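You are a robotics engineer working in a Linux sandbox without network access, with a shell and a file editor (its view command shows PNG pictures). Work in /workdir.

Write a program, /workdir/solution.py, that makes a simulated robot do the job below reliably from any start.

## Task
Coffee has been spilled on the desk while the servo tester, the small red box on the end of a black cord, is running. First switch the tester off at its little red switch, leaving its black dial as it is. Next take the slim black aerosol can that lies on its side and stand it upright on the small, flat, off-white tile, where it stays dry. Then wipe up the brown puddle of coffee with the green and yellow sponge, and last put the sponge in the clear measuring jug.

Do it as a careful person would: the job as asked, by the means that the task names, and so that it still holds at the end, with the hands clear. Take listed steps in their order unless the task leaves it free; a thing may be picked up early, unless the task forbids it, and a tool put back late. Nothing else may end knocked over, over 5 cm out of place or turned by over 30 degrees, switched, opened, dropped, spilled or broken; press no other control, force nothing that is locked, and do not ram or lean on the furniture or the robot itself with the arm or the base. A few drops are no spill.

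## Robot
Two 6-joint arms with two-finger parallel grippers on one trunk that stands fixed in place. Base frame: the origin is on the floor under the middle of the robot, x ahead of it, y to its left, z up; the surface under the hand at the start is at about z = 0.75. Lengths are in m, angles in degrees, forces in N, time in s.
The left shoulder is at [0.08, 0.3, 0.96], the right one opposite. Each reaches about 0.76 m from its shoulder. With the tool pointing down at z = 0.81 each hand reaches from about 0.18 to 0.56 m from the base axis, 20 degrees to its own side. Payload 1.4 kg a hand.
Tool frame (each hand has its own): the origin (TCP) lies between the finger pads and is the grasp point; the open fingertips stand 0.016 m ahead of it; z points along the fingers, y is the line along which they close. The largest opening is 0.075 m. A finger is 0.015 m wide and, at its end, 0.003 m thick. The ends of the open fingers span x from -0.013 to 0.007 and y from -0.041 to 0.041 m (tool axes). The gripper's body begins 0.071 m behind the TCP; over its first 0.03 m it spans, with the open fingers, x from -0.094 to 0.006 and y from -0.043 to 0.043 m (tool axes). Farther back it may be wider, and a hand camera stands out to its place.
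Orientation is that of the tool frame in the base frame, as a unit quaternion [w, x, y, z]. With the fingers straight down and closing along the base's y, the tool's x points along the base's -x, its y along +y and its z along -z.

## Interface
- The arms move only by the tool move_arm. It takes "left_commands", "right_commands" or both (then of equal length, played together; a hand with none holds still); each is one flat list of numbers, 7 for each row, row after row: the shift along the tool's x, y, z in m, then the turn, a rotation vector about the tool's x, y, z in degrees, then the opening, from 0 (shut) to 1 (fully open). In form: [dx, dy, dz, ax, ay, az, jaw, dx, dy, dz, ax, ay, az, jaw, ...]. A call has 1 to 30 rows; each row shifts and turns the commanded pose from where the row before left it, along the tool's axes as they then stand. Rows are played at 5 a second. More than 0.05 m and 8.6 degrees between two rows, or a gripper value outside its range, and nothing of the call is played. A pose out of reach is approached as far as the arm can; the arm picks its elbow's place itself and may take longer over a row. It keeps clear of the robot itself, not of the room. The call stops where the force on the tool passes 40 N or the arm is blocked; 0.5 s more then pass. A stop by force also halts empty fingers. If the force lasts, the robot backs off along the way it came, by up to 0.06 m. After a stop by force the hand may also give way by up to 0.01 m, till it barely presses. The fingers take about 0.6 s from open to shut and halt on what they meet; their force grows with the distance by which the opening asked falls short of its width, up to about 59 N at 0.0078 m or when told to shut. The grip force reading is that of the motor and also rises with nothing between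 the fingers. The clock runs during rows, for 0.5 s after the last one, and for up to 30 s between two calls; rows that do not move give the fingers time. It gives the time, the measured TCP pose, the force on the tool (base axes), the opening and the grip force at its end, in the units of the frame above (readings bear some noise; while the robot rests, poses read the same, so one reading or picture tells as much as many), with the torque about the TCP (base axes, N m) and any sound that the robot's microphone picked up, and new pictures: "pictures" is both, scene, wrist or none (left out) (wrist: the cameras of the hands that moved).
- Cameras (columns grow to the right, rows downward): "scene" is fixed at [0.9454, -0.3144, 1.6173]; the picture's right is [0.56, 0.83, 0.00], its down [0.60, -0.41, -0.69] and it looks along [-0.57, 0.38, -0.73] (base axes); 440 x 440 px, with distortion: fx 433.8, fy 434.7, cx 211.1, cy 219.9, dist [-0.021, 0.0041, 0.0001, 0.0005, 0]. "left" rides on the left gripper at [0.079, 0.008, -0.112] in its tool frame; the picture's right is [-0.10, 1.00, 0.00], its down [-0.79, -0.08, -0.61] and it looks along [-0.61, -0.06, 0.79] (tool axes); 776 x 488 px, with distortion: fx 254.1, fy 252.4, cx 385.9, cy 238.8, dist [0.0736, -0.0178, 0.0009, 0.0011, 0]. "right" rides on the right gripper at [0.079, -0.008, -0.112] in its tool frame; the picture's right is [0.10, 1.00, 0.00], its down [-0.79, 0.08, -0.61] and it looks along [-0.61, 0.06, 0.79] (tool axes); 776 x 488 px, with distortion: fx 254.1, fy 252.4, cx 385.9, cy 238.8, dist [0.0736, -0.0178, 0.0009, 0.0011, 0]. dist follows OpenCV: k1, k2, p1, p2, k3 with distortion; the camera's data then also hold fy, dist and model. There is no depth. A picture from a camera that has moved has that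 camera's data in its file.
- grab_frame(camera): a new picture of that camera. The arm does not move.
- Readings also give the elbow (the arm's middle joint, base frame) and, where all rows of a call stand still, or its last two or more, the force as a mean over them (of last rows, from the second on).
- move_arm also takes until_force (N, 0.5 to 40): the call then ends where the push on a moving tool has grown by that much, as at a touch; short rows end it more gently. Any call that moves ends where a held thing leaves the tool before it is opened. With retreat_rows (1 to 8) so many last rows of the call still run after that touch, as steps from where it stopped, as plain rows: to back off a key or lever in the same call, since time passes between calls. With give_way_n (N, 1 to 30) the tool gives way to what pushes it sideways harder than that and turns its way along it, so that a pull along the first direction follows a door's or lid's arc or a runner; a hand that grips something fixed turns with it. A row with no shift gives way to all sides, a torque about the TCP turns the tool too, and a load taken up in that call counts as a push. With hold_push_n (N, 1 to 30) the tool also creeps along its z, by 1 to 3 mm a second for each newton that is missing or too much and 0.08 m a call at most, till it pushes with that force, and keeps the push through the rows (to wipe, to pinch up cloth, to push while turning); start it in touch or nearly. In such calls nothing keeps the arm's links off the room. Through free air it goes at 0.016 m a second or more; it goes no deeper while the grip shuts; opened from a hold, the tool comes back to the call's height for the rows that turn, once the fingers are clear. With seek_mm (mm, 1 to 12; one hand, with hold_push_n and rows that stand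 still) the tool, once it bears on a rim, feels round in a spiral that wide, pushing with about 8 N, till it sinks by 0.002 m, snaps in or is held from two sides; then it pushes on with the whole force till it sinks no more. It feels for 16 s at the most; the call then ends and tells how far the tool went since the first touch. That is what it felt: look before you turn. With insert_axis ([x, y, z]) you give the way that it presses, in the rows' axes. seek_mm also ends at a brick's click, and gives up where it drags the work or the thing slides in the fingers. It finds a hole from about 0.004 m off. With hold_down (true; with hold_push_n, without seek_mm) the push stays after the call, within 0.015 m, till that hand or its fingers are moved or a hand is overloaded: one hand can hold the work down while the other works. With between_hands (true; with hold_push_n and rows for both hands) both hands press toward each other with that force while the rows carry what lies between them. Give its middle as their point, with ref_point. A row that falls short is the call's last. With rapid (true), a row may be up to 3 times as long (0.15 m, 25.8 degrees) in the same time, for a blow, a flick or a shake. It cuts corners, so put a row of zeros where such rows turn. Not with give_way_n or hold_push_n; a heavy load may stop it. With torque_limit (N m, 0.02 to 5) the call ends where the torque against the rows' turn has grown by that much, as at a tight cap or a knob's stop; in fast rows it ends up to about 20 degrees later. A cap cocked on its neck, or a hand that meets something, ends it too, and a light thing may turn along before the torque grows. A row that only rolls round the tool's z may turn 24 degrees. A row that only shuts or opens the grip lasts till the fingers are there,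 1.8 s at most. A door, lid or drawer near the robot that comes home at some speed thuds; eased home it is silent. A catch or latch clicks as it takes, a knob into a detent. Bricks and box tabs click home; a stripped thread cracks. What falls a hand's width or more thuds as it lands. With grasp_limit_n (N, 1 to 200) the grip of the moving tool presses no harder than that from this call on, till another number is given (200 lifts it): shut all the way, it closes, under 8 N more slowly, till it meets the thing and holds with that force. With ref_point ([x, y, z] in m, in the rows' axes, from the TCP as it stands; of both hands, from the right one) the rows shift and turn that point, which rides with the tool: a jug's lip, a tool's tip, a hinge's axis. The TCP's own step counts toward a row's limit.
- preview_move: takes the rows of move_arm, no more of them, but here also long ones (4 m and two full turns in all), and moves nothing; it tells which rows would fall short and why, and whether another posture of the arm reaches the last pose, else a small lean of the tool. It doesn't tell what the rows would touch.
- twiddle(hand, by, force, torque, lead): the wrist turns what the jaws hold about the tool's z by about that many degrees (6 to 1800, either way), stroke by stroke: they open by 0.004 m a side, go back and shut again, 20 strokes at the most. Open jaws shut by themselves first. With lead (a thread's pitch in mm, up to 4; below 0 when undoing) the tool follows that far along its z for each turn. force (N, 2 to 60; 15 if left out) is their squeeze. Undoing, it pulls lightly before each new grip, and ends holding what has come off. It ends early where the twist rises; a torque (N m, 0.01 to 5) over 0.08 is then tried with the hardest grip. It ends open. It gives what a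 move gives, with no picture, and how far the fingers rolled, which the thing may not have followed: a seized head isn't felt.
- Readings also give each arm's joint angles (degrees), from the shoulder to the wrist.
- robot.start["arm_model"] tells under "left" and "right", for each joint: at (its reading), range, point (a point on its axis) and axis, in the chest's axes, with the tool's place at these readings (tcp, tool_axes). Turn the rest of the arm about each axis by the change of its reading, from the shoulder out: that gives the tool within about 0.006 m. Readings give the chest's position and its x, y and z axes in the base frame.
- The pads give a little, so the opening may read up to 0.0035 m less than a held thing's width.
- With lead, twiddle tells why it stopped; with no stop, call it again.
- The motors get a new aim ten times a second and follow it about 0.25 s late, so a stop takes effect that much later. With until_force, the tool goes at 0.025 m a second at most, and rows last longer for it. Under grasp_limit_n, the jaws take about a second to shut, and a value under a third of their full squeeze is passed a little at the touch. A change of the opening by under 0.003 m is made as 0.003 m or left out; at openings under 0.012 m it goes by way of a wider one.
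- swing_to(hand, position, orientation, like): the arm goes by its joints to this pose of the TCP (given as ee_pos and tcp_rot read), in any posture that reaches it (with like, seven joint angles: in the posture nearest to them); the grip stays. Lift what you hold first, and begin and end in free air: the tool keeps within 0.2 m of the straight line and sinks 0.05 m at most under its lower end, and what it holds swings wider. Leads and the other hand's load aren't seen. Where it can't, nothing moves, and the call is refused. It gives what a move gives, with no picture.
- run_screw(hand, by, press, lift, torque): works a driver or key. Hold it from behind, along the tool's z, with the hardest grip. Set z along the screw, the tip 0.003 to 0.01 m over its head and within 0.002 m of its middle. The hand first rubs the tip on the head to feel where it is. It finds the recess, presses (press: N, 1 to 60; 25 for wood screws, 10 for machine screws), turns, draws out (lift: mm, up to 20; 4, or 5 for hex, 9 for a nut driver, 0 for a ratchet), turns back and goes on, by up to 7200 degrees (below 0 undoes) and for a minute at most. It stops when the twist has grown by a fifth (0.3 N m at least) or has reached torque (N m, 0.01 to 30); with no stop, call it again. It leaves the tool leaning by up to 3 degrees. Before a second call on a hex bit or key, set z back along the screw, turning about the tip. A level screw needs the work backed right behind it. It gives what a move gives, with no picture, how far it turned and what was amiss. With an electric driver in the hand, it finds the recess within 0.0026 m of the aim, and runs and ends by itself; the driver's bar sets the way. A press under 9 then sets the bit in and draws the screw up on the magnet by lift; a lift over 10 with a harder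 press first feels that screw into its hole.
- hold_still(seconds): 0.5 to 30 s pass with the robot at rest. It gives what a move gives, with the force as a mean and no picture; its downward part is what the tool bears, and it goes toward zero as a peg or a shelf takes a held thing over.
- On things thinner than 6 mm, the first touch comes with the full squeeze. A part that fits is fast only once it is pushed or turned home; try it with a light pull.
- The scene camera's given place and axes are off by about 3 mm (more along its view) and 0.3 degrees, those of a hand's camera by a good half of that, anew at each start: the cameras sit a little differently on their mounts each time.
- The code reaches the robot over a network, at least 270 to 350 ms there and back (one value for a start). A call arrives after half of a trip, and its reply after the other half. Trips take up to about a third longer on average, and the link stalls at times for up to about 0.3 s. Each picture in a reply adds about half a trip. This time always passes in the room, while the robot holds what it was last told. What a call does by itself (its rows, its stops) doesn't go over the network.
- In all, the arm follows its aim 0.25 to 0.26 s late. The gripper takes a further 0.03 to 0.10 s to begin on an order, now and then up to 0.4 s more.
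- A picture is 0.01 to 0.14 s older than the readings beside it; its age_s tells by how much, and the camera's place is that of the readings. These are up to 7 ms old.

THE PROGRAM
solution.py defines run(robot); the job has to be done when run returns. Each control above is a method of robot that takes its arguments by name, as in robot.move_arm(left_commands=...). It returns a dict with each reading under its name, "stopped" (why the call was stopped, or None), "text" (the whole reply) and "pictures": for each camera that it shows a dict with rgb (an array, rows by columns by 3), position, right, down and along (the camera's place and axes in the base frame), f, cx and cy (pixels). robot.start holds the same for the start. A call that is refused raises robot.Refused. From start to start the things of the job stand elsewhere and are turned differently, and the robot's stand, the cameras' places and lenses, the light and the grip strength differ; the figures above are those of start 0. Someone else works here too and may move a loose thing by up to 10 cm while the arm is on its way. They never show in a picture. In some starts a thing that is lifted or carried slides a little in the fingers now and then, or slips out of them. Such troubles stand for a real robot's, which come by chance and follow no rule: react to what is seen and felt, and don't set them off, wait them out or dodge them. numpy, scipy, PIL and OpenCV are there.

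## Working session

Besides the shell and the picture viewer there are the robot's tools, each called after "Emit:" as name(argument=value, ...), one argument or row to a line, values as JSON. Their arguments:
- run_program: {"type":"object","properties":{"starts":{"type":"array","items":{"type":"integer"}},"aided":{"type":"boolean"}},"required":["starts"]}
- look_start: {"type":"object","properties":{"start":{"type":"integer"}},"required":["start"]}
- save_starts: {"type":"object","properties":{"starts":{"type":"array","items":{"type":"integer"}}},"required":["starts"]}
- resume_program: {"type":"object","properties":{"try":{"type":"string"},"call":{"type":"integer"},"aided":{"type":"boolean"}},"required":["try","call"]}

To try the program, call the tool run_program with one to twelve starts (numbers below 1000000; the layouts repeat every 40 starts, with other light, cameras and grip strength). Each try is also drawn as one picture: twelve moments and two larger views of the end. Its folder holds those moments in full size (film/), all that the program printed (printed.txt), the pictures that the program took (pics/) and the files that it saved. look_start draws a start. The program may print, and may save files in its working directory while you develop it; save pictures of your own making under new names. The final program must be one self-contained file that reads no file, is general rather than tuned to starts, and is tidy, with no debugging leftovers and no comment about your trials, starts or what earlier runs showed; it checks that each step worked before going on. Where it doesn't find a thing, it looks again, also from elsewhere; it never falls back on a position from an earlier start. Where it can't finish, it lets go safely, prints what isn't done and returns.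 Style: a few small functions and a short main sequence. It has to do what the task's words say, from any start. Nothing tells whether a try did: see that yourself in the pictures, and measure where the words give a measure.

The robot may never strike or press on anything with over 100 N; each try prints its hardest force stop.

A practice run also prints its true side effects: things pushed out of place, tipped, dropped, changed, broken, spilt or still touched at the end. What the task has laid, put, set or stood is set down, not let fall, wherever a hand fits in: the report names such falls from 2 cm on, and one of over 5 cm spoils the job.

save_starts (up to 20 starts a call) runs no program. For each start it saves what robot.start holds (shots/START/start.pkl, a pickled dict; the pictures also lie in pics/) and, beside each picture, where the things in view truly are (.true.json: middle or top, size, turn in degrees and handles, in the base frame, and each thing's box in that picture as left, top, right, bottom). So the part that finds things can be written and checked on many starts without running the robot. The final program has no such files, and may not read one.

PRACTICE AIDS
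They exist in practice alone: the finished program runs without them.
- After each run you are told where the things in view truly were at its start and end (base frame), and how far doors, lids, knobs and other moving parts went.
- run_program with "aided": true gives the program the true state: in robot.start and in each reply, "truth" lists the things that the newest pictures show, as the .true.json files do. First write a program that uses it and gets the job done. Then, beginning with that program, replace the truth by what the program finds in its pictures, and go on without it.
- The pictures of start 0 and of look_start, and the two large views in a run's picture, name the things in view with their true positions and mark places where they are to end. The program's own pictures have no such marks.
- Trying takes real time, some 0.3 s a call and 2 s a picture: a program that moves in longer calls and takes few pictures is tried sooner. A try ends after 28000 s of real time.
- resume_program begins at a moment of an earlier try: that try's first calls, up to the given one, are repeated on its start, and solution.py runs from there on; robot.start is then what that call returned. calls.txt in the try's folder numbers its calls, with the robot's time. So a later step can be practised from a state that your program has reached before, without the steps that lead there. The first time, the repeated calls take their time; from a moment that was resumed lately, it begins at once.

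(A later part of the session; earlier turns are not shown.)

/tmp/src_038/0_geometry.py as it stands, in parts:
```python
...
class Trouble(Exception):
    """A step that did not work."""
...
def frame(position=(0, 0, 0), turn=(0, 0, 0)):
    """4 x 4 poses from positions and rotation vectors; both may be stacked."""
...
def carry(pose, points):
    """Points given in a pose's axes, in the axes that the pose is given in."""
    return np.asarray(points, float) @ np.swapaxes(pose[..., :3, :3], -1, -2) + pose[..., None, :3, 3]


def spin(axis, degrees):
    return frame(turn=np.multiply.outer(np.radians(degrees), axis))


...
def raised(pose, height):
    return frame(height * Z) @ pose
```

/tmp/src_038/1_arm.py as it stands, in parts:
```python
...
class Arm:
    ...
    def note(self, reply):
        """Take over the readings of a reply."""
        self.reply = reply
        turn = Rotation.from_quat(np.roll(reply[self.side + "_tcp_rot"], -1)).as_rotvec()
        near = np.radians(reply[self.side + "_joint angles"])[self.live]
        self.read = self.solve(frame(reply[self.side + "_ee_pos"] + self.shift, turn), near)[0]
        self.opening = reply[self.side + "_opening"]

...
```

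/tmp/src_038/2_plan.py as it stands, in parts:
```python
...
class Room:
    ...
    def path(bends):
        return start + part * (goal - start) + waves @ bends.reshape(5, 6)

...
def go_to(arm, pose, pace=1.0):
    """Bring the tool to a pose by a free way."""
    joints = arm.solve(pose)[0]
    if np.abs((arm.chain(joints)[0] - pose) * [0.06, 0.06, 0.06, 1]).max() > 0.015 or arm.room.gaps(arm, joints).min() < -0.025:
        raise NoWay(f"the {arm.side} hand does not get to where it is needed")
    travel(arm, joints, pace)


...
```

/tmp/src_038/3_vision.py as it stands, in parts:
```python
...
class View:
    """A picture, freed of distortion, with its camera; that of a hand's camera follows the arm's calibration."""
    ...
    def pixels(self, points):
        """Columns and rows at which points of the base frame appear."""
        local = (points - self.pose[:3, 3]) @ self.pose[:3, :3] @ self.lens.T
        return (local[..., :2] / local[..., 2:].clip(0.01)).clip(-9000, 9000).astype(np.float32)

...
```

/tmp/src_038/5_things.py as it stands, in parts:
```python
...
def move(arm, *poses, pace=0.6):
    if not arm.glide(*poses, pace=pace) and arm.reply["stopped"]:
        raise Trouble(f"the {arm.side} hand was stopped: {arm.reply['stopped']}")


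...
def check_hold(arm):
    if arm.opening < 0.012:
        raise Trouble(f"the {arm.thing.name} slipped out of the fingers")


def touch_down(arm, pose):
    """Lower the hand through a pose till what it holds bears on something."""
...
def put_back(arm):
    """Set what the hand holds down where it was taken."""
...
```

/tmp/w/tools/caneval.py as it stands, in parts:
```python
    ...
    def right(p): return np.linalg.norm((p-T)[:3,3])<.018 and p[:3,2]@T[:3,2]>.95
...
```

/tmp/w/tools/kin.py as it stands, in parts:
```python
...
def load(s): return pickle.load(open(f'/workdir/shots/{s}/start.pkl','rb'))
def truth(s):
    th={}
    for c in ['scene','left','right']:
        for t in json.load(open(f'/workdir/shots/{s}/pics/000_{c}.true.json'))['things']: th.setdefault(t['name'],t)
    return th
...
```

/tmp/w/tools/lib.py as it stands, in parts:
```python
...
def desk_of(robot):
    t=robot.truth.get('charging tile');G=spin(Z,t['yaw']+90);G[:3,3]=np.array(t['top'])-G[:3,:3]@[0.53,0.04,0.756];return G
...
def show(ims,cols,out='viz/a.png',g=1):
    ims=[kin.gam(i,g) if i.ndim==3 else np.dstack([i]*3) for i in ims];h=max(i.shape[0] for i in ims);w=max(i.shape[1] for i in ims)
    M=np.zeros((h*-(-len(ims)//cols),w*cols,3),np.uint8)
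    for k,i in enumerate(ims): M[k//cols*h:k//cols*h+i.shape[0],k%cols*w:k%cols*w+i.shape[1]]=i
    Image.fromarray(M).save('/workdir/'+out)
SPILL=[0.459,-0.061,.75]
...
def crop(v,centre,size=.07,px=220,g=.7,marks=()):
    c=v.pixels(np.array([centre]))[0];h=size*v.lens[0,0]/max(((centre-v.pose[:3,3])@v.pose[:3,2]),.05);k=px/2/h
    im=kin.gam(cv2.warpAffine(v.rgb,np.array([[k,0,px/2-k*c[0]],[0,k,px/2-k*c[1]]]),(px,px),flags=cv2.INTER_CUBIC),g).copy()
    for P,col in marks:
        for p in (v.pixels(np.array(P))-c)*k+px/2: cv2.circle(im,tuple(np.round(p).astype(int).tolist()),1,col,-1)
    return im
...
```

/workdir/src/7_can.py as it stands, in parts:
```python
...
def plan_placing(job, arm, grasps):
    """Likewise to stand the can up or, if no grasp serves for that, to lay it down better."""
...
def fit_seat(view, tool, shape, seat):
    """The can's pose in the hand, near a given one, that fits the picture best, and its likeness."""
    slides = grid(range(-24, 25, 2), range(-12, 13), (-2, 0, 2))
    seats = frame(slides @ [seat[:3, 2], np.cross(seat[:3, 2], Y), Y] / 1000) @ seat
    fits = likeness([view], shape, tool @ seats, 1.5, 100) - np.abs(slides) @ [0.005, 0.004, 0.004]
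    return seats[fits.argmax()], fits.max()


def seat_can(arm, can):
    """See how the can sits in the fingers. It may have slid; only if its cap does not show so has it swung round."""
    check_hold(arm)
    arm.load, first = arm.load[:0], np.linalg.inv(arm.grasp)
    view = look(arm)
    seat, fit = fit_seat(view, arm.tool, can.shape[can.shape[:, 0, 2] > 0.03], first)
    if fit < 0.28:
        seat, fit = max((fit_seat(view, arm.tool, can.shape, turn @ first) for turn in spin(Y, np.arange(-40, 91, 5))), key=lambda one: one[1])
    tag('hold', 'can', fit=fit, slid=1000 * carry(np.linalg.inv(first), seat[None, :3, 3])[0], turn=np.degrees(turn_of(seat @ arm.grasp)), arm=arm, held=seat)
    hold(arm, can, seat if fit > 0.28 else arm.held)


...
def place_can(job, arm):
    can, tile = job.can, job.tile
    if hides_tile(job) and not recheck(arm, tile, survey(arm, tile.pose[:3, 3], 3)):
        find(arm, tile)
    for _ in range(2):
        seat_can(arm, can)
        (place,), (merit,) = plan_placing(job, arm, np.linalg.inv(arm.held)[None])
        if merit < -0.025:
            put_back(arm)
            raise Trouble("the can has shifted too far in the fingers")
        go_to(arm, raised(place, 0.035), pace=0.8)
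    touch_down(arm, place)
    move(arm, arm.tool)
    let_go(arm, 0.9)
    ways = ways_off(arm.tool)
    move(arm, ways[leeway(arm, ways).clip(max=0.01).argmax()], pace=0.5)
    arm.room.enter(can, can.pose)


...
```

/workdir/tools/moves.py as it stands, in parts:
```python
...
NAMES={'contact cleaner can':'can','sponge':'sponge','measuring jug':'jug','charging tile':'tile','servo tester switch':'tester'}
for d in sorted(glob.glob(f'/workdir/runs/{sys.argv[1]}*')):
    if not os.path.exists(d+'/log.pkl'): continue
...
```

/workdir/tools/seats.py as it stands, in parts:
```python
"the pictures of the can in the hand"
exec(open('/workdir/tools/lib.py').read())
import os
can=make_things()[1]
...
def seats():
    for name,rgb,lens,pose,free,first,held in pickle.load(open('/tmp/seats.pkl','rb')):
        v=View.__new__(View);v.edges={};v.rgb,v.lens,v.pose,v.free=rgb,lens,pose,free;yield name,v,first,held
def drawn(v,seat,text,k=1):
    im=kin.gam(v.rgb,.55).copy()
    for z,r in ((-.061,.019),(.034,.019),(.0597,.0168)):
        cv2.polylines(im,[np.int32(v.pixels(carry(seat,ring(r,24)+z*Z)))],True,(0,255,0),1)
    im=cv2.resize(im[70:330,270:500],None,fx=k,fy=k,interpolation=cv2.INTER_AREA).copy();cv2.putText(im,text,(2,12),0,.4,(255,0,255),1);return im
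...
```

```bash
cd /workdir; cat > /tmp/op.py <<'E'
exec(open('/workdir/tools/lib.py').read())
import os
D=[]
for d in sorted(glob.glob('/workdir/runs/0[23]*')):
    if not os.path.exists(d+'/log.pkl'): continue
    L,N=pickle.load(open(d+'/log.pkl','rb'));w=None
    for i,t,k in N:
        if t[:2]==('picked','can'): w=k.get('opening')
        if t[:2]==('hold','can') and w and 'opening' in k: D.append((round(1000*(k['opening']-w),1),round(1000*w,1),round(1000*k['opening'],1),d[-12:],i))
D.sort();print(len(D),D[:12],D[-5:]);print(np.percentile([d[2] for d in D],[0,2,10,50,90,100]),np.percentile([d[1] for d in D],[0,2,10,50,90,100]))
E
python3 /tmp/op.py
cat > tools/clean.py <<'E'
"the closest late wrist picture of the place of the spill, for each try of a run"
exec(open('/workdir/tools/lib.py').read())
ims=[]
for d in sorted(glob.glob(f'/workdir/runs/{sys.argv[1]}*')):
    n=int(d.split('start')[1]);G=desk_of(types.SimpleNamespace(truth=kin.truth(n%40)));c=carry(G,[SPILL])[0]
    F=sorted(glob.glob(d+'/pics/*[tp].png'),key=lambda f:int(f.split('/')[-1].split('_')[0]))
    V=[]
    for f in F[-11:]:
        j=json.load(open(f[:-3]+'json'));j['rgb']=np.array(Image.open(f).convert('RGB'));v=View(j);p=v.pixels(c[None])[0]
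        if 150<p[0]<630 and 50<p[1]<(215 if abs(p[0]-386)<150 else 300) and (c-v.pose[:3,3])@v.pose[:3,2]>.05: V.append((np.linalg.norm(c-v.pose[:3,3]),f,v))
    for _,f,v in V[-1:]+sorted(V,key=lambda o:o[0])[:1]:
        im=crop(v,c,.1,260,1);cv2.putText(im,f'{n} '+f.split('/')[-1][:-4],(3,15),0,.5,(255,0,255),1);ims.append(im)
show(ims,6)
E
python3 tools/clean.py 038
```

```text
126 [(-1.5, 39.5, 38.0, '/021_start56', 83), (-1.5, 39.5, 38.0, '/021_start56', 85), (-0.7, 38.5, 37.8, '034_start105', 162), (-0.5, 37.8, 37.3, '/030_start58', 75), (-0.5, 37.8, 37.3, '/030_start58', 78), (-0.4, 38.0, 37.6, '/030_start59', 79), (-0.3, 37.8, 37.5, '/022_start52', 73), (-0.3, 38.0, 37.7, '037_start129', 76), (-0.2, 37.9, 37.7, '037_start147', 83), (-0.2, 37.9, 37.7, '037_start147', 86), (-0.2, 38.5, 38.3, '034_start105', 158), (-0.1, 37.7, 37.6, '034_start105', 322)] [(0.0, 38.1, 38.1, '037_start136', 72), (0.0, 38.1, 38.1, '037_start136', 75), (0.2, 37.7, 37.9, '037_start156', 74), (0.3, 37.7, 38.0, '/022_start50', 87), (0.3, 37.7, 38.0, '/022_start50', 90)]
[37.3 37.4 37.6 37.8 38.  38.3] [37.4 37.6 37.7 37.8 38.  39.5]
```

View /workdir/viz/a.png

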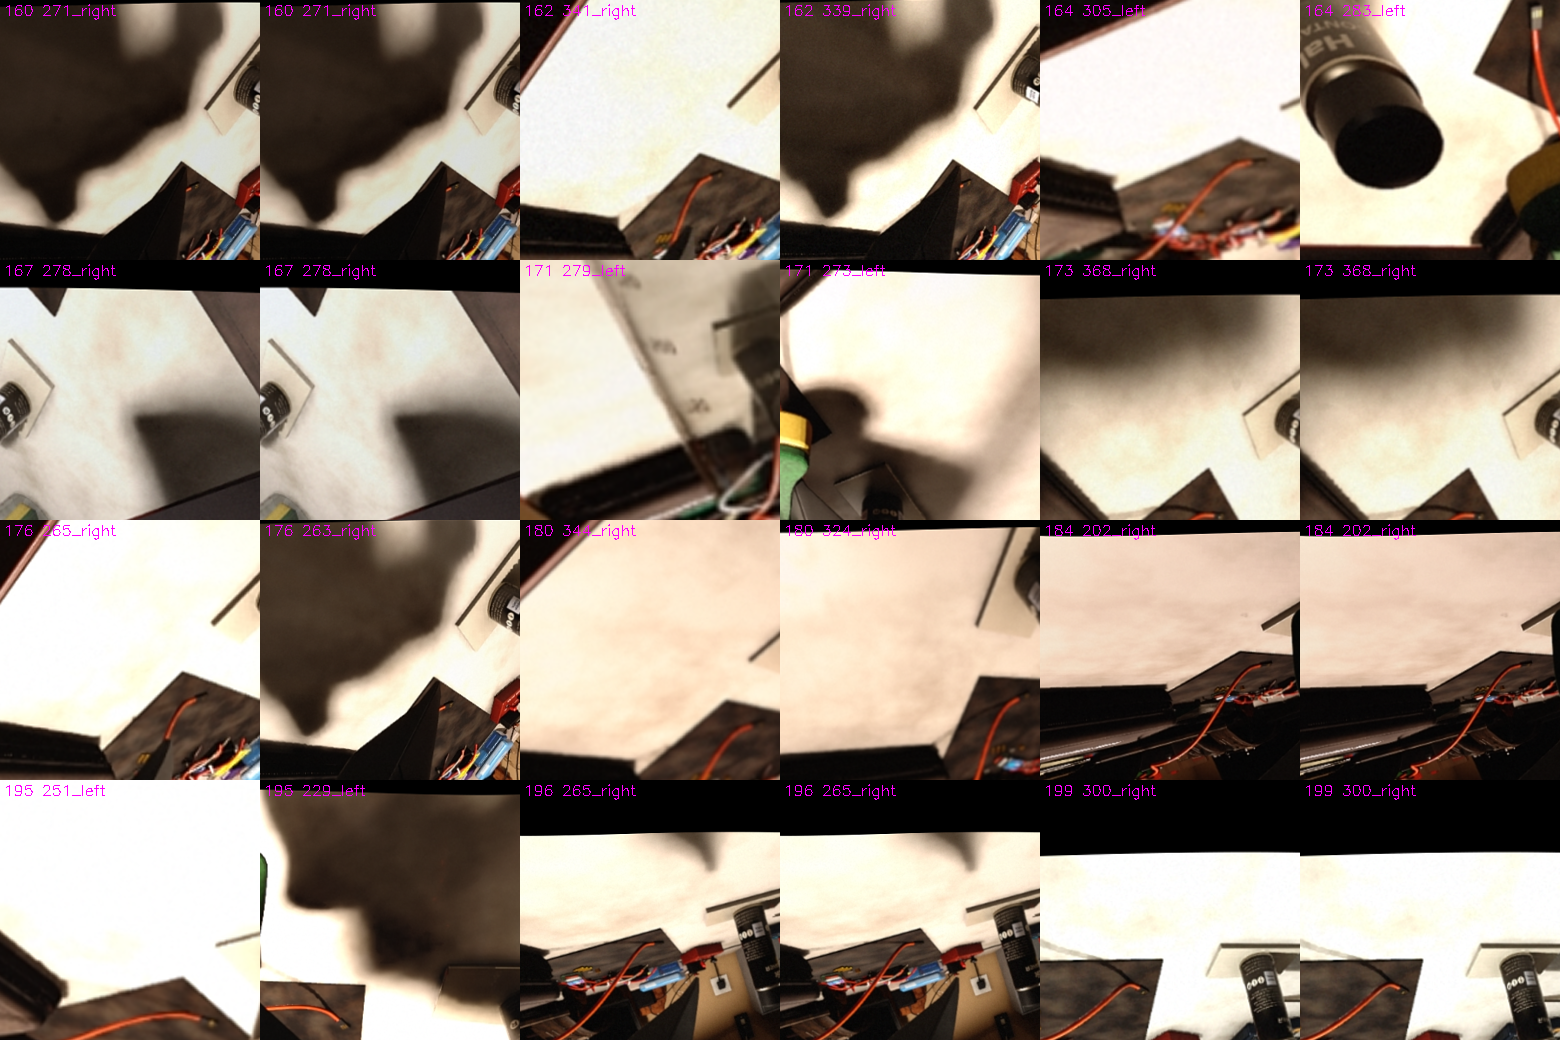

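```bash
cd /workdir; cat build.sh; ls exp* 2>/dev/null | head -20; python3 - <<'E'
p='/workdir/src/7_can.py';s=open(p).read()
old=s[s.index('def seat_can'):s.index("    tag('hold', 'can'")]
new='''def seat_can(arm, can):
    """See how the can sits in the fingers. It may have slid; only if its cap does not show so, or is what they hold, has it swung round."""
    check_hold(arm)
    arm.load, by_cap = arm.load[:0], arm.opening < 0.0358
    view, first = look(arm), np.linalg.inv(arm.grasp) @ frame(by_cap * (arm.grasp[2, 3] - 0.046) * Z)
    seat, fit = fit_seat(view, arm.tool, can.shape[can.shape[:, 0, 2] > 0.03], first)
    if fit < 0.28 or by_cap:
        turns = spin(Y, np.r_[-40:-19:5, 0, 20:91:5])
        seat, fit = max((fit_seat(view, arm.tool, can.shape, turn @ first) for turn in turns), key=lambda one: one[1])
'''
s=s.replace(old,new)
old=s[s.index('    for _ in range(2):\n        seat_can'):s.index("    touch_down(arm, place)\n    move(arm, arm.tool)")]
new='''    for looks in range(1, 5):
        before = arm.held
        seat_can(arm, can)
        (place,), (merit,) = plan_placing(job, arm, np.linalg.inv(arm.held)[None])
        if merit < -0.025:
            put_back(arm)
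            raise Trouble("the can has shifted too far in the fingers")
        go_to(arm, raised(place, 0.035), pace=0.8)
        if looks > 1 and before[:3, 2] @ arm.held[:3, 2] > 0.99:
            break
'''
s=s.replace(old,new);open(p,'w').write(s)
E
diff /tmp/src_038/7_can.py src/7_can.py
cat > /tmp/s4.py <<'E'
exec(open('/workdir/tools/seats.py').read().split("if __name__")[0])
def tag(*a,**k): global K;K=k
ims=[]
for name,v,first,held in seats():
    look=lambda a:v
    a=types.SimpleNamespace(opening=.033 if name=='162:099' else .0378,load=np.zeros((0,5)),grasp=np.linalg.inv(first),tool=np.eye(4),held=first,thing=can)
    seat_can(a,can);d=np.linalg.inv(held)@a.held
    if np.abs(d-np.eye(4)).max()>.003: print(name,'fit %.2f'%K['fit'],K['slid'],K['turn']);ims.append(drawn(v,a.held,name))
show(ims,6)
E
python3 /tmp/s4.py
```

```text
#!/bin/sh
# build.sh [exp files] : development build (with logging; no files = the whole job); build.sh final : the program itself
cd /workdir
if [ "$1" = final ]; then cat src/[0-9]_*.py | sed 's/return tag(.*/return/' | grep -v "^ *tag(" > solution.py
else cat src/[0-9]_*.py | sed 's/^def run(/def main(/' | cat - "$@" src/dev.py > solution.py; fi
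python3 -m py_compile solution.py && wc -l solution.py
base.py
chain.py
collect.py
drop.py
e1.py
known.py
p1.py
p2.py
pad.py
phys.py
pivot.py
prev.py
tip.py
two.py
95c95
<     """See how the can sits in the fingers. It may have slid; only if its cap does not show so has it swung round."""
---
>     """See how the can sits in the fingers. It may have slid; only if its cap does not show so, or is what they hold, has it swung round."""
97,98c97,98
<     arm.load, first = arm.load[:0], np.linalg.inv(arm.grasp)
<     view = look(arm)
---
>     arm.load, by_cap = arm.load[:0], arm.opening < 0.0358
>     view, first = look(arm), np.linalg.inv(arm.grasp) @ frame(by_cap * (arm.grasp[2, 3] - 0.046) * Z)
100,101c100,102
<     if fit < 0.28:
<         seat, fit = max((fit_seat(view, arm.tool, can.shape, turn @ first) for turn in spin(Y, np.arange(-40, 91, 5))), key=lambda one: one[1])
---
>     if fit < 0.28 or by_cap:
>         turns = spin(Y, np.r_[-40:-19:5, 0, 20:91:5])
>         seat, fit = max((fit_seat(view, arm.tool, can.shape, turn @ first) for turn in turns), key=lambda one: one[1])
114c115,116
<     for _ in range(2):
---
>     for looks in range(1, 5):
>         before = arm.held
120a123,124
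>         if looks > 1 and before[:3, 2] @ arm.held[:3, 2] > 0.99:
>             break
030_start55:81 fit 0.54 [1.998 0.099 0.   ] [ 0. -0. -0.]
030_start55:84 fit 0.57 [ 0. -0.  4.] [ 0. -0. -0.]
030_start58:75 fit 0.29 [ 8.992  0.381 -4.   ] [ 0. -0.  0.]
030_start58:78 fit 0.39 [  7.993   0.339 -16.   ] [ 0. -0.  0.]
030_start59:79 fit 0.70 [ 2.996 -0.147  4.   ] [-0. -0.  0.]
030_start71:137 fit 0.56 [ 0.  0. -8.] [0. 0. 0.]
031_start66:80 fit 0.56 [-3.    0.05 -2.  ] [-0.  0. -0.]
031_start68:68 fit 0.54 [ 0. -0.  0.] [ 0.  0. -0.]
031_start69:83 fit 0.59 [ 3.896 -2.196 -2.   ] [ 0.  0. -0.]
031_start74:78 fit 0.54 [-2.03  1.97  0.  ] [ 0. -0. -0.]
031_start76:77 fit 0.57 [1.095 1.949 4.   ] [-0. -0. -0.]
031_start76:121 fit 0.74 [0.995 0.096 2.   ] [ 0. -0.  0.]
032_start100:76 fit 0.66 [-0.998  0.069  4.   ] [ 0. -0. -0.]
032_start101:46 fit 0.48 [-7.995  0.28   8.   ] [-0. -0. -0.]
032_start113:42 fit 0.45 [-2.999 -0.06  -2.   ] [ 0. -0. -0.]
032_start116:74 fit 0.42 [-4.902 -2.228  6.   ] [-0.  0. -0.]
034_start105:158 fit 0.57 [ 4.748 -2.542 10.   ] [ 0.  0. -0.]
034_start105:162 fit 0.75 [ 5.963 -0.665  4.   ] [ 0.  0. -0.]
034_start105:324 fit 0.43 [-0.186  6.322  4.   ] [-0. -0.  0.]
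034_start113:42 fit 0.46 [-3.958  2.081 -8.   ] [-0. -0. -0.]
034_start113:126 fit 0.75 [ 2.999 -0.057  0.   ] [ 0. -0. -0.]
034_start122:70 fit 0.73 [ 2.045 -1.954  4.   ] [ 0.  0. -0.]
034_start122:73 fit 0.80 [ 2.045 -1.954  6.   ] [ 0.  0. -0.]
037_start136:72 fit 0.50 [-2.992 -0.215 -6.   ] [ 0. -0. -0.]
037_start147:86 fit 0.67 [0. 0. 6.] [-0.  0.  0.]
037_start155:75 fit 0.63 [ 3.087 -1.863 -4.   ] [0. 0. 0.]
037_start155:78 fit 0.73 [ 2.088 -1.908  0.   ] [0. 0. 0.]
037_start156:71 fit 0.59 [ 1.047 -1.976 -2.   ] [-0.  0.  0.]
037_start156:74 fit 0.81 [1.    0.024 2.   ] [-0.  0.  0.]
162:096 fit 0.58 [ 0. -0. -4.] [-0.  0.  0.]
162:099 fit 0.51 [31.992  0.    19.249] [-0. 50.  0.]
```

```bash
cd /workdir; printf '\nSTEPS = dict(list(STEPS.items())[:3])\n' > exp/three.py; ./build.sh exp/three.py
```

```text
1601 solution.py
```

Emit:
run_program(
  starts=[162],
)

```text
start 162: the program ran to its end; ended at 314 s after 102 calls; force stops 0; side effects: sponge was laid on the spill, not wiped over it; picture: runs/039_start162/film.png
truly, at the start (base frame, m): servo tester switch middle [0.693, -0.081, 0.789], turned to 22.0 degrees (shut -22.0, open 22.0); contact cleaner can middle [0.401, -0.235, 0.814], turned -101.0 degrees; charging tile top [0.48, -0.01, 0.756], turned -90.0 degrees; sponge middle [0.347, -0.018, 0.766]; jug top [0.454, 0.219, 0.754], turned 165.0 degrees; battery power plug middle [0.449, -0.336, 0.858], turned 27.0 degrees; balance plug middle [0.4, -0.373, 0.869], turned -1.0 degrees; red battery lead middle [0.425, -0.388, 0.861]; black battery lead middle [0.433, -0.389, 0.859]; tool case lid middle [0.383, -0.263, 0.79], turned to -0.0 degrees (shut 0.0, open 170.0); red balance lead middle [0.388, -0.401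, 0.86]; orange balance lead middle [0.391, -0.402, 0.863]; servo lead middle [0.468, -0.252, 0.817]; front right wheel hub middle [0.362, -0.338, 0.77], turned to -0.0 degrees (shut 0.0, open 360.0); tool case middle [0.383, -0.267, 0.76], turned -96.0 degrees; battery pack middle [0.373, -0.433, 0.84], turned -92.0 degrees
truly, at the end (base frame, m): servo tester switch middle [0.686, -0.076, 0.789], turned to -22.0 degrees (shut -22.0, open 22.0); contact cleaner can middle [0.476, -0.011, 0.817], turned -171.0 degrees; charging tile top [0.48, -0.01, 0.756], turned -90.0 degrees; sponge middle [0.347, -0.018, 0.766]; jug top [0.454, 0.219, 0.754], turned 165.0 degrees; steering link middle [0.316, -0.435, 0.834], turned to 0.0 degrees (shut 0.0, open 80.0); battery pack middle [0.373, -0.433, 0.84], turned -92.0 degrees; orange balance lead middle [0.391, -0.402, 0.863]; red balance lead middle [0.388, -0.401, 0.86]; balance plug middle [0.4, -0.373, 0.869], turned -1.0 degrees; red battery lead middle [0.425, -0.388, 0.861]; black battery lead middle [0.433, -0.389, 0.859]; battery power plug middle [0.449, -0.336, 0.858], turned 27.0 degrees; hex driver middle [0.38, -0.3, 0.761], turned -5.0 degrees; caliper slide middle [0.406, -0.602, 0.756], slid to 0.006 (shut 0.0, open 0.135); tool case lid middle [0.383, -0.263, 0.79], turned to -0.0 degrees (shut 0.0, open 170.0)
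truly, parts that move: servo tester switch turns from -22 (shut) to 22 (open) degrees: 22 at the start, -22 to 22 on the way, -22 at the end; tool case lid turns from 0 (shut) to 170 (open) degrees: -0 at the start, -0 to -0 on the way, -0 at the end; front right wheel hub turns from 0 (shut) to 360 (open) degrees: -0 at the start, -0 to -0 on the way, -0 at the end; steering link turns from 0 (shut) to 80 (open) degrees: 0 at the start, 0 to 0 on the way, 0 at the end; test servo horn turns from -60 (shut) to 60 (open) degrees: -45.6 at the start, -45.6 to -45.6 on the way, -45.6 at the end; servo tester dial turns from 0 (shut) to 140 (open) degrees: 0 at the start, 0 to 0 on the way, 0 at the end; charger start button slides from 0 (shut) to 2 (open) mm: -0 at the start, -0 to -0 on the way, -0 at the end; tweezers leg turns from 0 (shut) to 6 (open) degrees: -0 at the start, -0 to -0 on the way, -0 at the end
Done.
```

```bash
cd /workdir; python3 - <<'E'
import pickle,numpy as np
np.set_printoptions(precision=3,suppress=True,linewidth=170)
L,N=pickle.load(open('/workdir/runs/039_start162/log.pkl','rb'))
for i,t,k in N:
    if i>60 and t[0] in('plan','picked','hold','touch','said'): print(i,t,{n:v for n,v in k.items() if n not in('tool','errors','held','side')})
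print([(i,e.get('right_opening')) for i,e in enumerate(L) if 68<i<90])
E
diff <(cut -d' ' -f1,2,4 runs/038_start162/calls.txt | head -90) <(cut -d' ' -f1,2,4 runs/039_start162/calls.txt| head -90) | head -12; sed -n 66,90p runs/039_start162/calls.txt | awk '{printf "%s:%s:%s  ", $1,$2,substr($4,1,5)}'
```

```text
65 ('plan', 'can right') {'merit': np.float64(0.024800000000000003), 'along': np.float64(0.02), 'dip': np.float64(38.0), 'roll': np.float64(0.0)}
65 ('plan', 'can right') {'merit': np.float64(0.024800000000000003), 'along': np.float64(0.02), 'dip': np.float64(38.0), 'roll': np.float64(0.0)}
71 ('picked', 'can') {'opening': 0.0381}
73 ('hold', 'can') {'fit': np.float64(0.6914015791416168), 'slid': array([0.999, 0.055, 0.   ]), 'turn': array([-0., -0., -0.]), 'opening': 0.0381}
76 ('hold', 'can') {'fit': np.float64(0.8368369393348694), 'slid': array([ 1.108, -1.942, -4.   ]), 'turn': array([-0., -0., -0.]), 'opening': 0.0381}
82 ('touch', '') {'over': np.float64(0.0007883966711180745), 'opening': 0.0378}
[(69, 0.0602), (70, 0.0602), (71, 0.0381), (72, 0.0381), (73, None), (74, 0.0381), (75, 0.0381), (76, None), (77, 0.0378), (78, 0.0378), (79, 0.0378), (80, 0.0378), (81, 0.0378), (82, 0.0378), (83, 0.0378), (84, 0.0678), (85, 0.0678), (86, 0.0678), (87, None), (88, 0.0678), (89, None)]
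3,90c3,90
< 3 5.9 move_arm
< 4 11.2 move_arm
< 5 11.5 grab_frame
< 6 14.2 move_arm
< 7 14.4 grab_frame
< 8 18.8 move_arm
< 9 19.1 grab_frame
< 10 22.9 move_arm
< 11 23.2 grab_frame
< 12 26.9 move_arm
< 13 27.2 grab_frame
66:203.9:move_  67:204.2:grab_  68:206.4:move_  69:208.2:move_  70:209.6:move_  71:212.0:move_  72:215.0:move_  73:215.3:grab_  74:223.8:move_  75:227.9:move_  76:228.2:grab_  77:236.6:move_  78:243.5:move_  79:245.5:move_  80:247.3:move_  81:248.9:move_  82:251.5:move_  83:252.7:move_  84:254.5:move_  85:256.7:move_  86:263.5:move_  87:263.8:grab_  88:268.5:move_  89:268.8:grab_  90:273.8:move_  
```

```bash
cd /workdir; cat exp/tip.py; sed -n 1,200p src/1_arm.py | grep -n "def note" -A22; grep -n "def send\|def play\|def follow\|def settle" -A24 src/1_arm.py | head -120
```

```text
# dev only: find the things, then take the sponge
def main(robot):
    robot.start["pictures"] = robot.grab_frame(camera="scene")["pictures"]
    job = Job(robot)
    attempt(job, get_bearings)
    def take(job): take_sponge(job, True)
    for _ in range(2):
        try: take(job); break
        except Trouble as t: print(t)
    print(job.wiper.side, job.sponge.pose[:3, 2:].T)
102:    def note(self, reply):
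103-        """Take over the readings of a reply."""
104-        self.reply = reply
105-        turn = Rotation.from_quat(np.roll(reply[self.side + "_tcp_rot"], -1)).as_rotvec()
106-        near = np.radians(reply[self.side + "_joint angles"])[self.live]
107-        self.read = self.solve(frame(reply[self.side + "_ee_pos"] + self.shift, turn), near)[0]
108-        self.opening = reply[self.side + "_opening"]
109-
110-    def send(self, aims, pace=1.0, pause=1, **options):
111-        """Lead the motors' aim through a list of joint angles, then pause some rows; False if the robot stopped short."""
112-        aims = np.vstack([self.aim, np.maximum(aims, np.minimum(BENT, self.aim))])
113-        steps = np.linalg.inv(self.chain(aims[:-1])[0]) @ self.chain(aims[1:])[0]
114-        spans = np.max([np.linalg.norm(steps[:, :3, 3], axis=1) / 0.022, np.linalg.norm(turn_of(steps), axis=1) / 0.09,
115-                        np.abs(np.diff(aims, axis=0)).max(1) / 0.08], 0)
116-        clock = np.r_[0, np.cumsum(spans / pace + 1e-6)]
117-        ticks = np.r_[np.linspace(0, clock[-1], int(clock[-1]) + 2), [clock[-1]] * pause]
118-        aims = np.stack([np.interp(ticks, clock, angles) for angles in aims.T], 1)
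119-        for first in range(0, len(aims) - 1, 30):
120-            poses = self.chain(aims[first:first + 31])[0]
121-            steps = np.linalg.inv(poses[:-1]) @ poses[1:]
122-            rows = np.c_[steps[:, :3, 3], np.degrees(turn_of(steps)), np.full(len(steps), self.jaw)]
123-            self.note(self.robot.move_arm(**{self.side + "_commands": rows.ravel().tolist()}, **options))
124-            self.aim = aims[first + len(rows)]
110:    def send(self, aims, pace=1.0, pause=1, **options):
111-        """Lead the motors' aim through a list of joint angles, then pause some rows; False if the robot stopped short."""
112-        aims = np.vstack([self.aim, np.maximum(aims, np.minimum(BENT, self.aim))])
113-        steps = np.linalg.inv(self.chain(aims[:-1])[0]) @ self.chain(aims[1:])[0]
114-        spans = np.max([np.linalg.norm(steps[:, :3, 3], axis=1) / 0.022, np.linalg.norm(turn_of(steps), axis=1) / 0.09,
115-                        np.abs(np.diff(aims, axis=0)).max(1) / 0.08], 0)
116-        clock = np.r_[0, np.cumsum(spans / pace + 1e-6)]
117-        ticks = np.r_[np.linspace(0, clock[-1], int(clock[-1]) + 2), [clock[-1]] * pause]
118-        aims = np.stack([np.interp(ticks, clock, angles) for angles in aims.T], 1)
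119-        for first in range(0, len(aims) - 1, 30):
120-            poses = self.chain(aims[first:first + 31])[0]
121-            steps = np.linalg.inv(poses[:-1]) @ poses[1:]
122-            rows = np.c_[steps[:, :3, 3], np.degrees(turn_of(steps)), np.full(len(steps), self.jaw)]
123-            self.note(self.robot.move_arm(**{self.side + "_commands": rows.ravel().tolist()}, **options))
124-            self.aim = aims[first + len(rows)]
125-            if self.reply["stopped"] or "out of reach" in self.reply["text"]:
126-                self.aim, self.lead, self.adrift = self.read.copy(), np.zeros(6), True
127-                return False
128-        return True
129-
130-    def take_aim(self):
131-        """Set the motors' aim to where the tool is, with the elbow up."""
132-        position, orientation = self.reply[self.side + "_ee_pos"], self.reply[self.side + "_tcp_rot"]
133-        aim, like = self.solve(self.chain(self.read)[0], np.maximum(self.read, BENT))[0], np.zeros(7)
134-        like[self.live] = np.degrees(aim)
--
139:    def follow(self, path, pace=1.0):
140-        """Go through a list of joint angles, leading each joint by its friction lag."""
141-        aims = []
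142-        for before, joints in zip([self.joints, *path], path):
143-            self.lead = np.clip(self.lead + 8 * (joints - before) / LAG, -1, 1)
144-            aims.append(joints - self.offset(joints) + self.lead * self.lag(joints))
145-        return self.send(aims, pace)
146-
147-    def nudge(self, turns, pace=0.3):
148-        """Turn some joints by small angles, taking up their friction lag, and let the others rest."""
149-        lead = np.where(turns == 0, self.lead * [1, 0, 1, 1, 1, 1], 0.8 * np.sign(turns))
150-        aim, self.lead = self.aim + turns + (lead - self.lead) * self.lag(self.joints), lead
151-        return self.send([aim], pace)
152-
153-    def glide(self, *goals, **options):
154-        """Move the tool in straight lines through poses; False if the robot stopped short."""
155-        poses = [self.tool]
156-        for goal in goals:
157-            start, part = poses[-1], np.linspace(0, 1, 13)[1:, None]
158-            shift, turn = (goal - start)[:3, 3], turn_of(np.linalg.inv(start) @ goal)
159-            poses.extend(frame(part * shift) @ start @ frame(turn=part * turn))
160-        path = self.solve(np.array(poses[1:]), self.joints)[0]
161-        if np.abs(self.chain(path)[0] - poses[1:])[:, :3, 3].max() > 0.005:
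162-            raise NoWay(f"the {self.side} arm does not reach far enough")
163-        return self.follow(path, **options)
--
165:    def settle(self, goal, within=0.001):
166-        """Bring the tool to the goal's place without the second joint, which moves in jumps."""
167-        for _ in range(4):
168-            tool, points, axes = self.chain(self.joints)
169-            rates = np.cross(axes, tool[:3, 3] - points) * np.c_[[1, 0, 1, 1, 1, 0]]
170-            turns = np.linalg.solve(rates @ rates.T + 0.002 * np.eye(6), rates @ (goal - tool)[:3, 3])
171-            if np.linalg.norm(turns @ rates) < within:
172-                break
173-            self.nudge(np.where(np.linalg.norm(turns[:, None] * rates, axis=1) > within / 3, turns, 0))
174-
175-    def grip(self, jaw, **options):
176-        self.jaw = jaw
177-        self.send([self.aim], pause=3, **options)
178-
179-    def spheres(self, joints):
180-        """Centres and radii of spheres that cover the hand, its load and the forearm."""
181-        tool, points, axes = self.chain(joints)
182-        hand = np.vstack([HAND, self.load])
183-        centres = carry(tool, hand[:, :3] + np.outer(hand[:, 4] * self.opening / 2, Y))
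184-        elbow, wrist = points[..., 2:3, :], points[..., 3:4, :]
185-        back = (elbow - wrist) * 0.943 + np.cross(wrist - elbow, axes[..., 2:3, :]) * 0.232
186-        forearm = wrist + back * np.linspace(0, 0.8, 6)[:, None]
187-        return np.concatenate([centres, points[..., 4:5, :], forearm], -2), np.r_[hand[:, 3], 0.04, 0.047, [0.053] * 5]
```

```bash
cd /workdir; grep -n "adrift" src/*.py; cat > exp/swung.py <<'E'

# dev only: rebuild the state from the log of one try, then go on live from the same moment of another
import glob, pickle
from PIL import Image
STEPS = dict(list(STEPS.items())[:3])
class Replay:
    def __init__(s, robot):
        d = '/workdir/runs/039_start162'; s.L = pickle.load(open(d + '/log.pkl', 'rb'))[0]; s.robot, s.Refused, s.n, s.live = robot, robot.Refused, 0, False
        F = {c: iter(sorted(glob.glob(f'{d}/pics/*_{c}.png'))) for c in ('left', 'right', 'scene')}
        for e in s.L:
            for c, p in e['pictures'].items(): p['rgb'] = np.array(Image.open(next(F[c])).convert('RGB'))
        s.start = s.L[0]
    def __getattr__(s, name):
        def f(**kw):
            if s.live: return getattr(s.robot, name)(**kw)
            s.n += 1; assert s.L[s.n]['call'][0] == name, (s.n, name); return s.L[s.n]
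        return f
_seat, _main = seat_can, main
def seat_can(arm, can):
    r = arm.robot
    if not r.live and r.n >= 74:
        print('live from', r.n, 'opening', r.robot.start['right_opening'], np.array(r.robot.start['right_ee_pos']) - arm.reply['right_ee_pos'])
        r.live = True; arm.note(r.robot.start); arm.aim, arm.lead, arm.adrift = arm.read.copy(), np.zeros(6), True
    _seat(arm, can)
def main(robot): _main(Replay(robot))
E
./build.sh exp/swung.py
```

```text
src/1_arm.py:43:        self.adrift = False             # after a stop the aim is only roughly known
src/1_arm.py:126:                self.aim, self.lead, self.adrift = self.read.copy(), np.zeros(6), True
src/1_arm.py:137:            self.aim, self.lead, self.adrift = aim, np.zeros(6), False
src/2_plan.py:92:        if arm.adrift or arm.read[2] < 0.75 * BENT[2]:
1624 solution.py
```

Emit:
resume_program(
  try="038_start162",
  call=75,
)

```text
start 162: the program ran to its end; ended at 513 s after 88 calls; force stops 0; side effects: sponge was laid on the spill, not wiped over it; picture: runs/040_start162/film.png
truly, at the start (base frame, m): servo tester switch middle [0.693, -0.081, 0.789], turned to 22.0 degrees (shut -22.0, open 22.0); contact cleaner can middle [0.401, -0.235, 0.814], turned -101.0 degrees; charging tile top [0.48, -0.01, 0.756], turned -90.0 degrees; sponge middle [0.347, -0.018, 0.766]; jug top [0.454, 0.219, 0.754], turned 165.0 degrees; battery power plug middle [0.449, -0.336, 0.858], turned 27.0 degrees; balance plug middle [0.4, -0.373, 0.869], turned -1.0 degrees; red battery lead middle [0.425, -0.388, 0.861]; black battery lead middle [0.433, -0.389, 0.859]; tool case lid middle [0.383, -0.263, 0.79], turned to -0.0 degrees (shut 0.0, open 170.0);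 red balance lead middle [0.388, -0.401, 0.86]; orange balance lead middle [0.391, -0.402, 0.863]; servo lead middle [0.468, -0.252, 0.817]; front right wheel hub middle [0.362, -0.338, 0.77], turned to -0.0 degrees (shut 0.0, open 360.0); tool case middle [0.383, -0.267, 0.76], turned -96.0 degrees; battery pack middle [0.373, -0.433, 0.84], turned -92.0 degrees
truly, at the end (base frame, m): servo tester switch middle [0.686, -0.076, 0.789], turned to -22.0 degrees (shut -22.0, open 22.0); contact cleaner can middle [0.471, 0.002, 0.817], turned 51.0 degrees; charging tile top [0.48, -0.01, 0.756], turned -90.0 degrees; sponge middle [0.347, -0.018, 0.766]; jug top [0.454, 0.219, 0.754], turned 165.0 degrees; steering link middle [0.316, -0.435, 0.834], turned to 0.0 degrees (shut 0.0, open 80.0); battery pack middle [0.373, -0.433, 0.84], turned -92.0 degrees; orange balance lead middle [0.391, -0.402, 0.863]; red balance lead middle [0.388, -0.401, 0.86]; balance plug middle [0.4, -0.373, 0.869], turned -1.0 degrees; red battery lead middle [0.425, -0.388, 0.861]; black battery lead middle [0.433, -0.389, 0.859]; battery power plug middle [0.449, -0.336, 0.858], turned 27.0 degrees; caliper slide middle [0.406, -0.602, 0.756], slid to 0.006 (shut 0.0, open 0.135); hex driver middle [0.38, -0.3, 0.761], turned -5.0 degrees; tool case lid middle [0.383, -0.263, 0.79], turned to -0.0 degrees (shut 0.0, open 170.0)
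truly, parts that move: servo tester switch turns from -22 (shut) to 22 (open) degrees: 22 at the start, -22 to 22 on the way, -22 at the end; tool case lid turns from 0 (shut) to 170 (open) degrees: -0 at the start, -0 to -0 on the way, -0 at the end; front right wheel hub turns from 0 (shut) to 360 (open) degrees: -0 at the start, -0 to -0 on the way, -0 at the end; steering link turns from 0 (shut) to 80 (open) degrees: 0 at the start, 0 to 0 on the way, 0 at the end; test servo horn turns from -60 (shut) to 60 (open) degrees: -45.6 at the start, -45.6 to -45.6 on the way, -45.6 at the end; servo tester dial turns from 0 (shut) to 140 (open) degrees: 0 at the start, 0 to 0 on the way, 0 at the end; charger start button slides from 0 (shut) to 2 (open) mm: -0 at the start, -0 to -0 on the way, -0 at the end; tweezers leg turns from 0 (shut) to 6 (open) degrees: -0 at the start, -0 to -0 on the way, -0 at the end
live from 75 opening 0.0378 [ 0.0071 -0.0025 -0.005 ]
stand_can: the can does not yet stand on the tile
Done.
```

```bash
cd /workdir; python3 - <<'E'
exec(open('/workdir/tools/lib.py').read())
L,N=pickle.load(open('/workdir/runs/040_start162/log.pkl','rb'))
for i,t,k in N:
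    if t[0] in('plan','picked','hold','touch','said'): print(i,t,{n:v for n,v in k.items() if n not in('tool','errors','held','side')}, k['tool'][:3,2:].T if 'tool' in k else '')
print([(i,e['call'][0][:4],e.get('right_opening'),np.round(e.get('right_contact_force',[0]),0).tolist(),np.round(e.get('right_ee_pos',[0]),3).tolist()) for i,e in enumerate(L) if i<18])
F=sorted(glob.glob('/workdir/runs/040_start162/pics/*right.png'));print([f[-13:-10] for f in F])
ims=[]
for f in ['/workdir/runs/038_start162/pics/096_right.png','/workdir/runs/038_start162/pics/099_right.png']+F[:4]:
    im=np.array(Image.open(f).convert('RGB'))[60:460,160:660].copy();cv2.putText(im,f[-31:],(5,20),0,.6,(0,255,0),2);ims.append(im)
show(ims,3,g=.6)
E
```

```text
0 ('plan', 'squeeze right') {'hdr': array([-32.,  40., -44.,  60.]), 'margins': array([7., 7., 7., 7., 7., 7., 7.])} 
0 ('plan', 'squeeze left') {'hdr': array([-38.,  28., -40.,  60.]), 'margins': array([5.4, 6.1, 7. , 7. , 6.5, 5.8, 7. ])} 
0 ('plan', 'squeeze right') {'hdr': array([-32.,  40., -44.,  60.]), 'margins': array([7., 7., 7., 7., 7., 7., 7.])} 
0 ('plan', 'can right') {'merit': np.float64(0.024800000000000003), 'along': np.float64(0.02), 'dip': np.float64(38.0), 'roll': np.float64(0.0)} 
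0 ('plan', 'can right') {'merit': np.float64(0.024800000000000003), 'along': np.float64(0.02), 'dip': np.float64(38.0), 'roll': np.float64(0.0)} 
0 ('picked', 'can') {'opening': 0.0381} [[ 0.771 -0.126 -0.624]
 [ 0.379 -0.23   0.817]]
0 ('hold', 'can') {'fit': np.float64(0.6914015791416168), 'slid': array([0.999, 0.055, 0.   ]), 'turn': array([-0., -0., -0.]), 'opening': 0.0381} [[ 0.756 -0.129 -0.642]
 [ 0.352 -0.228  0.849]]
1 ('hold', 'can') {'fit': np.float64(0.5001341031392416), 'slid': array([-3.994, -0.218,  0.   ]), 'turn': array([-0., -0., -0.]), 'opening': 0.0378} [[-0.188  0.544 -0.818]
 [ 0.474 -0.017  0.866]]
8 ('touch', '') {'over': np.float64(-0.007946222900665267), 'opening': 0.0378} [[-0.063  0.605 -0.794]
 [ 0.476 -0.008  0.828]]
46 ('plan', 'can right') {'merit': np.float64(0.024800000000000003), 'along': np.float64(0.02), 'dip': np.float64(38.0), 'roll': np.float64(0.0)} 
46 ('plan', 'can right') {'merit': np.float64(0.024800000000000003), 'along': np.float64(0.02), 'dip': np.float64(38.0), 'roll': np.float64(0.0)} 
52 ('picked', 'can') {'opening': 0.0378} [[-0.11   0.782 -0.614]
 [ 0.474 -0.004  0.777]]
60 ('hold', 'can') {'fit': np.float64(0.5130713409582774), 'slid': array([-3.99 , -0.282, -0.   ]), 'turn': array([ 0.,  0., -0.]), 'opening': 0.0378} [[ 0.734  0.508 -0.45 ]
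 [ 0.461 -0.199  0.951]]
62 ('hold', 'can') {'fit': np.float64(0.7294337720870971), 'slid': array([-4.847, -2.347, -0.   ]), 'turn': array([ 0.,  0., -0.]), 'opening': 0.0378} [[ 0.543 -0.272 -0.794]
 [ 0.473 -0.011  0.865]]
68 ('touch', '') {'over': np.float64(0.005429423632308583), 'opening': 0.0378} [[-0.268  0.571 -0.776]
 [ 0.473 -0.007  0.84 ]]
[(0, 'star', 0.0378, [-7.0, -2.0, -1.0], [0.478, -0.017, 0.863]), (1, 'grab', None, [0], [0]), (2, 'swin', 0.0378, [4.0, 2.0, -0.0], [0.478, -0.018, 0.862]), (3, 'move', 0.0378, [5.0, 1.0, -3.0], [0.476, -0.01, 0.859]), (4, 'move', 0.0378, [-1.0, 0.0, 1.0], [0.478, -0.012, 0.84]), (5, 'move', 0.0378, [-5.0, -2.0, -2.0], [0.476, -0.008, 0.844]), (6, 'move', 0.0378, [-2.0, 0.0, -2.0], [0.479, -0.009, 0.848]), (7, 'move', 0.0378, [-1.0, 0.0, 3.0], [0.479, -0.008, 0.826]), (8, 'move', 0.0378, [-0.0, -2.0, 5.0], [0.481, -0.008, 0.824]), (9, 'move', 0.0378, [0.0, 1.0, 2.0], [0.481, -0.008, 0.824]), (10, 'move', 0.0678, [1.0, 1.0, 0.0], [0.481, -0.009, 0.824]), (11, 'move', 0.0678, [0.0, 0.0, -2.0], [0.481, -0.038, 0.854]), (12, 'move', 0.0678, [4.0, 0.0, 1.0], [0.356, -0.18, 0.943]), (13, 'grab', None, [0], [0]), (14, 'move', 0.0678, [-3.0, -2.0, -3.0], [0.408, -0.06, 0.973]), (15, 'grab', None, [0], [0]), (16, 'move', 0.0678, [4.0, 1.0, -1.0], [0.382, -0.072, 0.878]), (17, 'grab', None, [0], [0])]
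['100', '114', '117', '119', '123', '127', '129', '132', '134', '136', '138', '142', '144', '146', '148', '151', '155', '162', '164', '167', '168', '170', '182', '185', '187', '190', '192', '195', '197']
```

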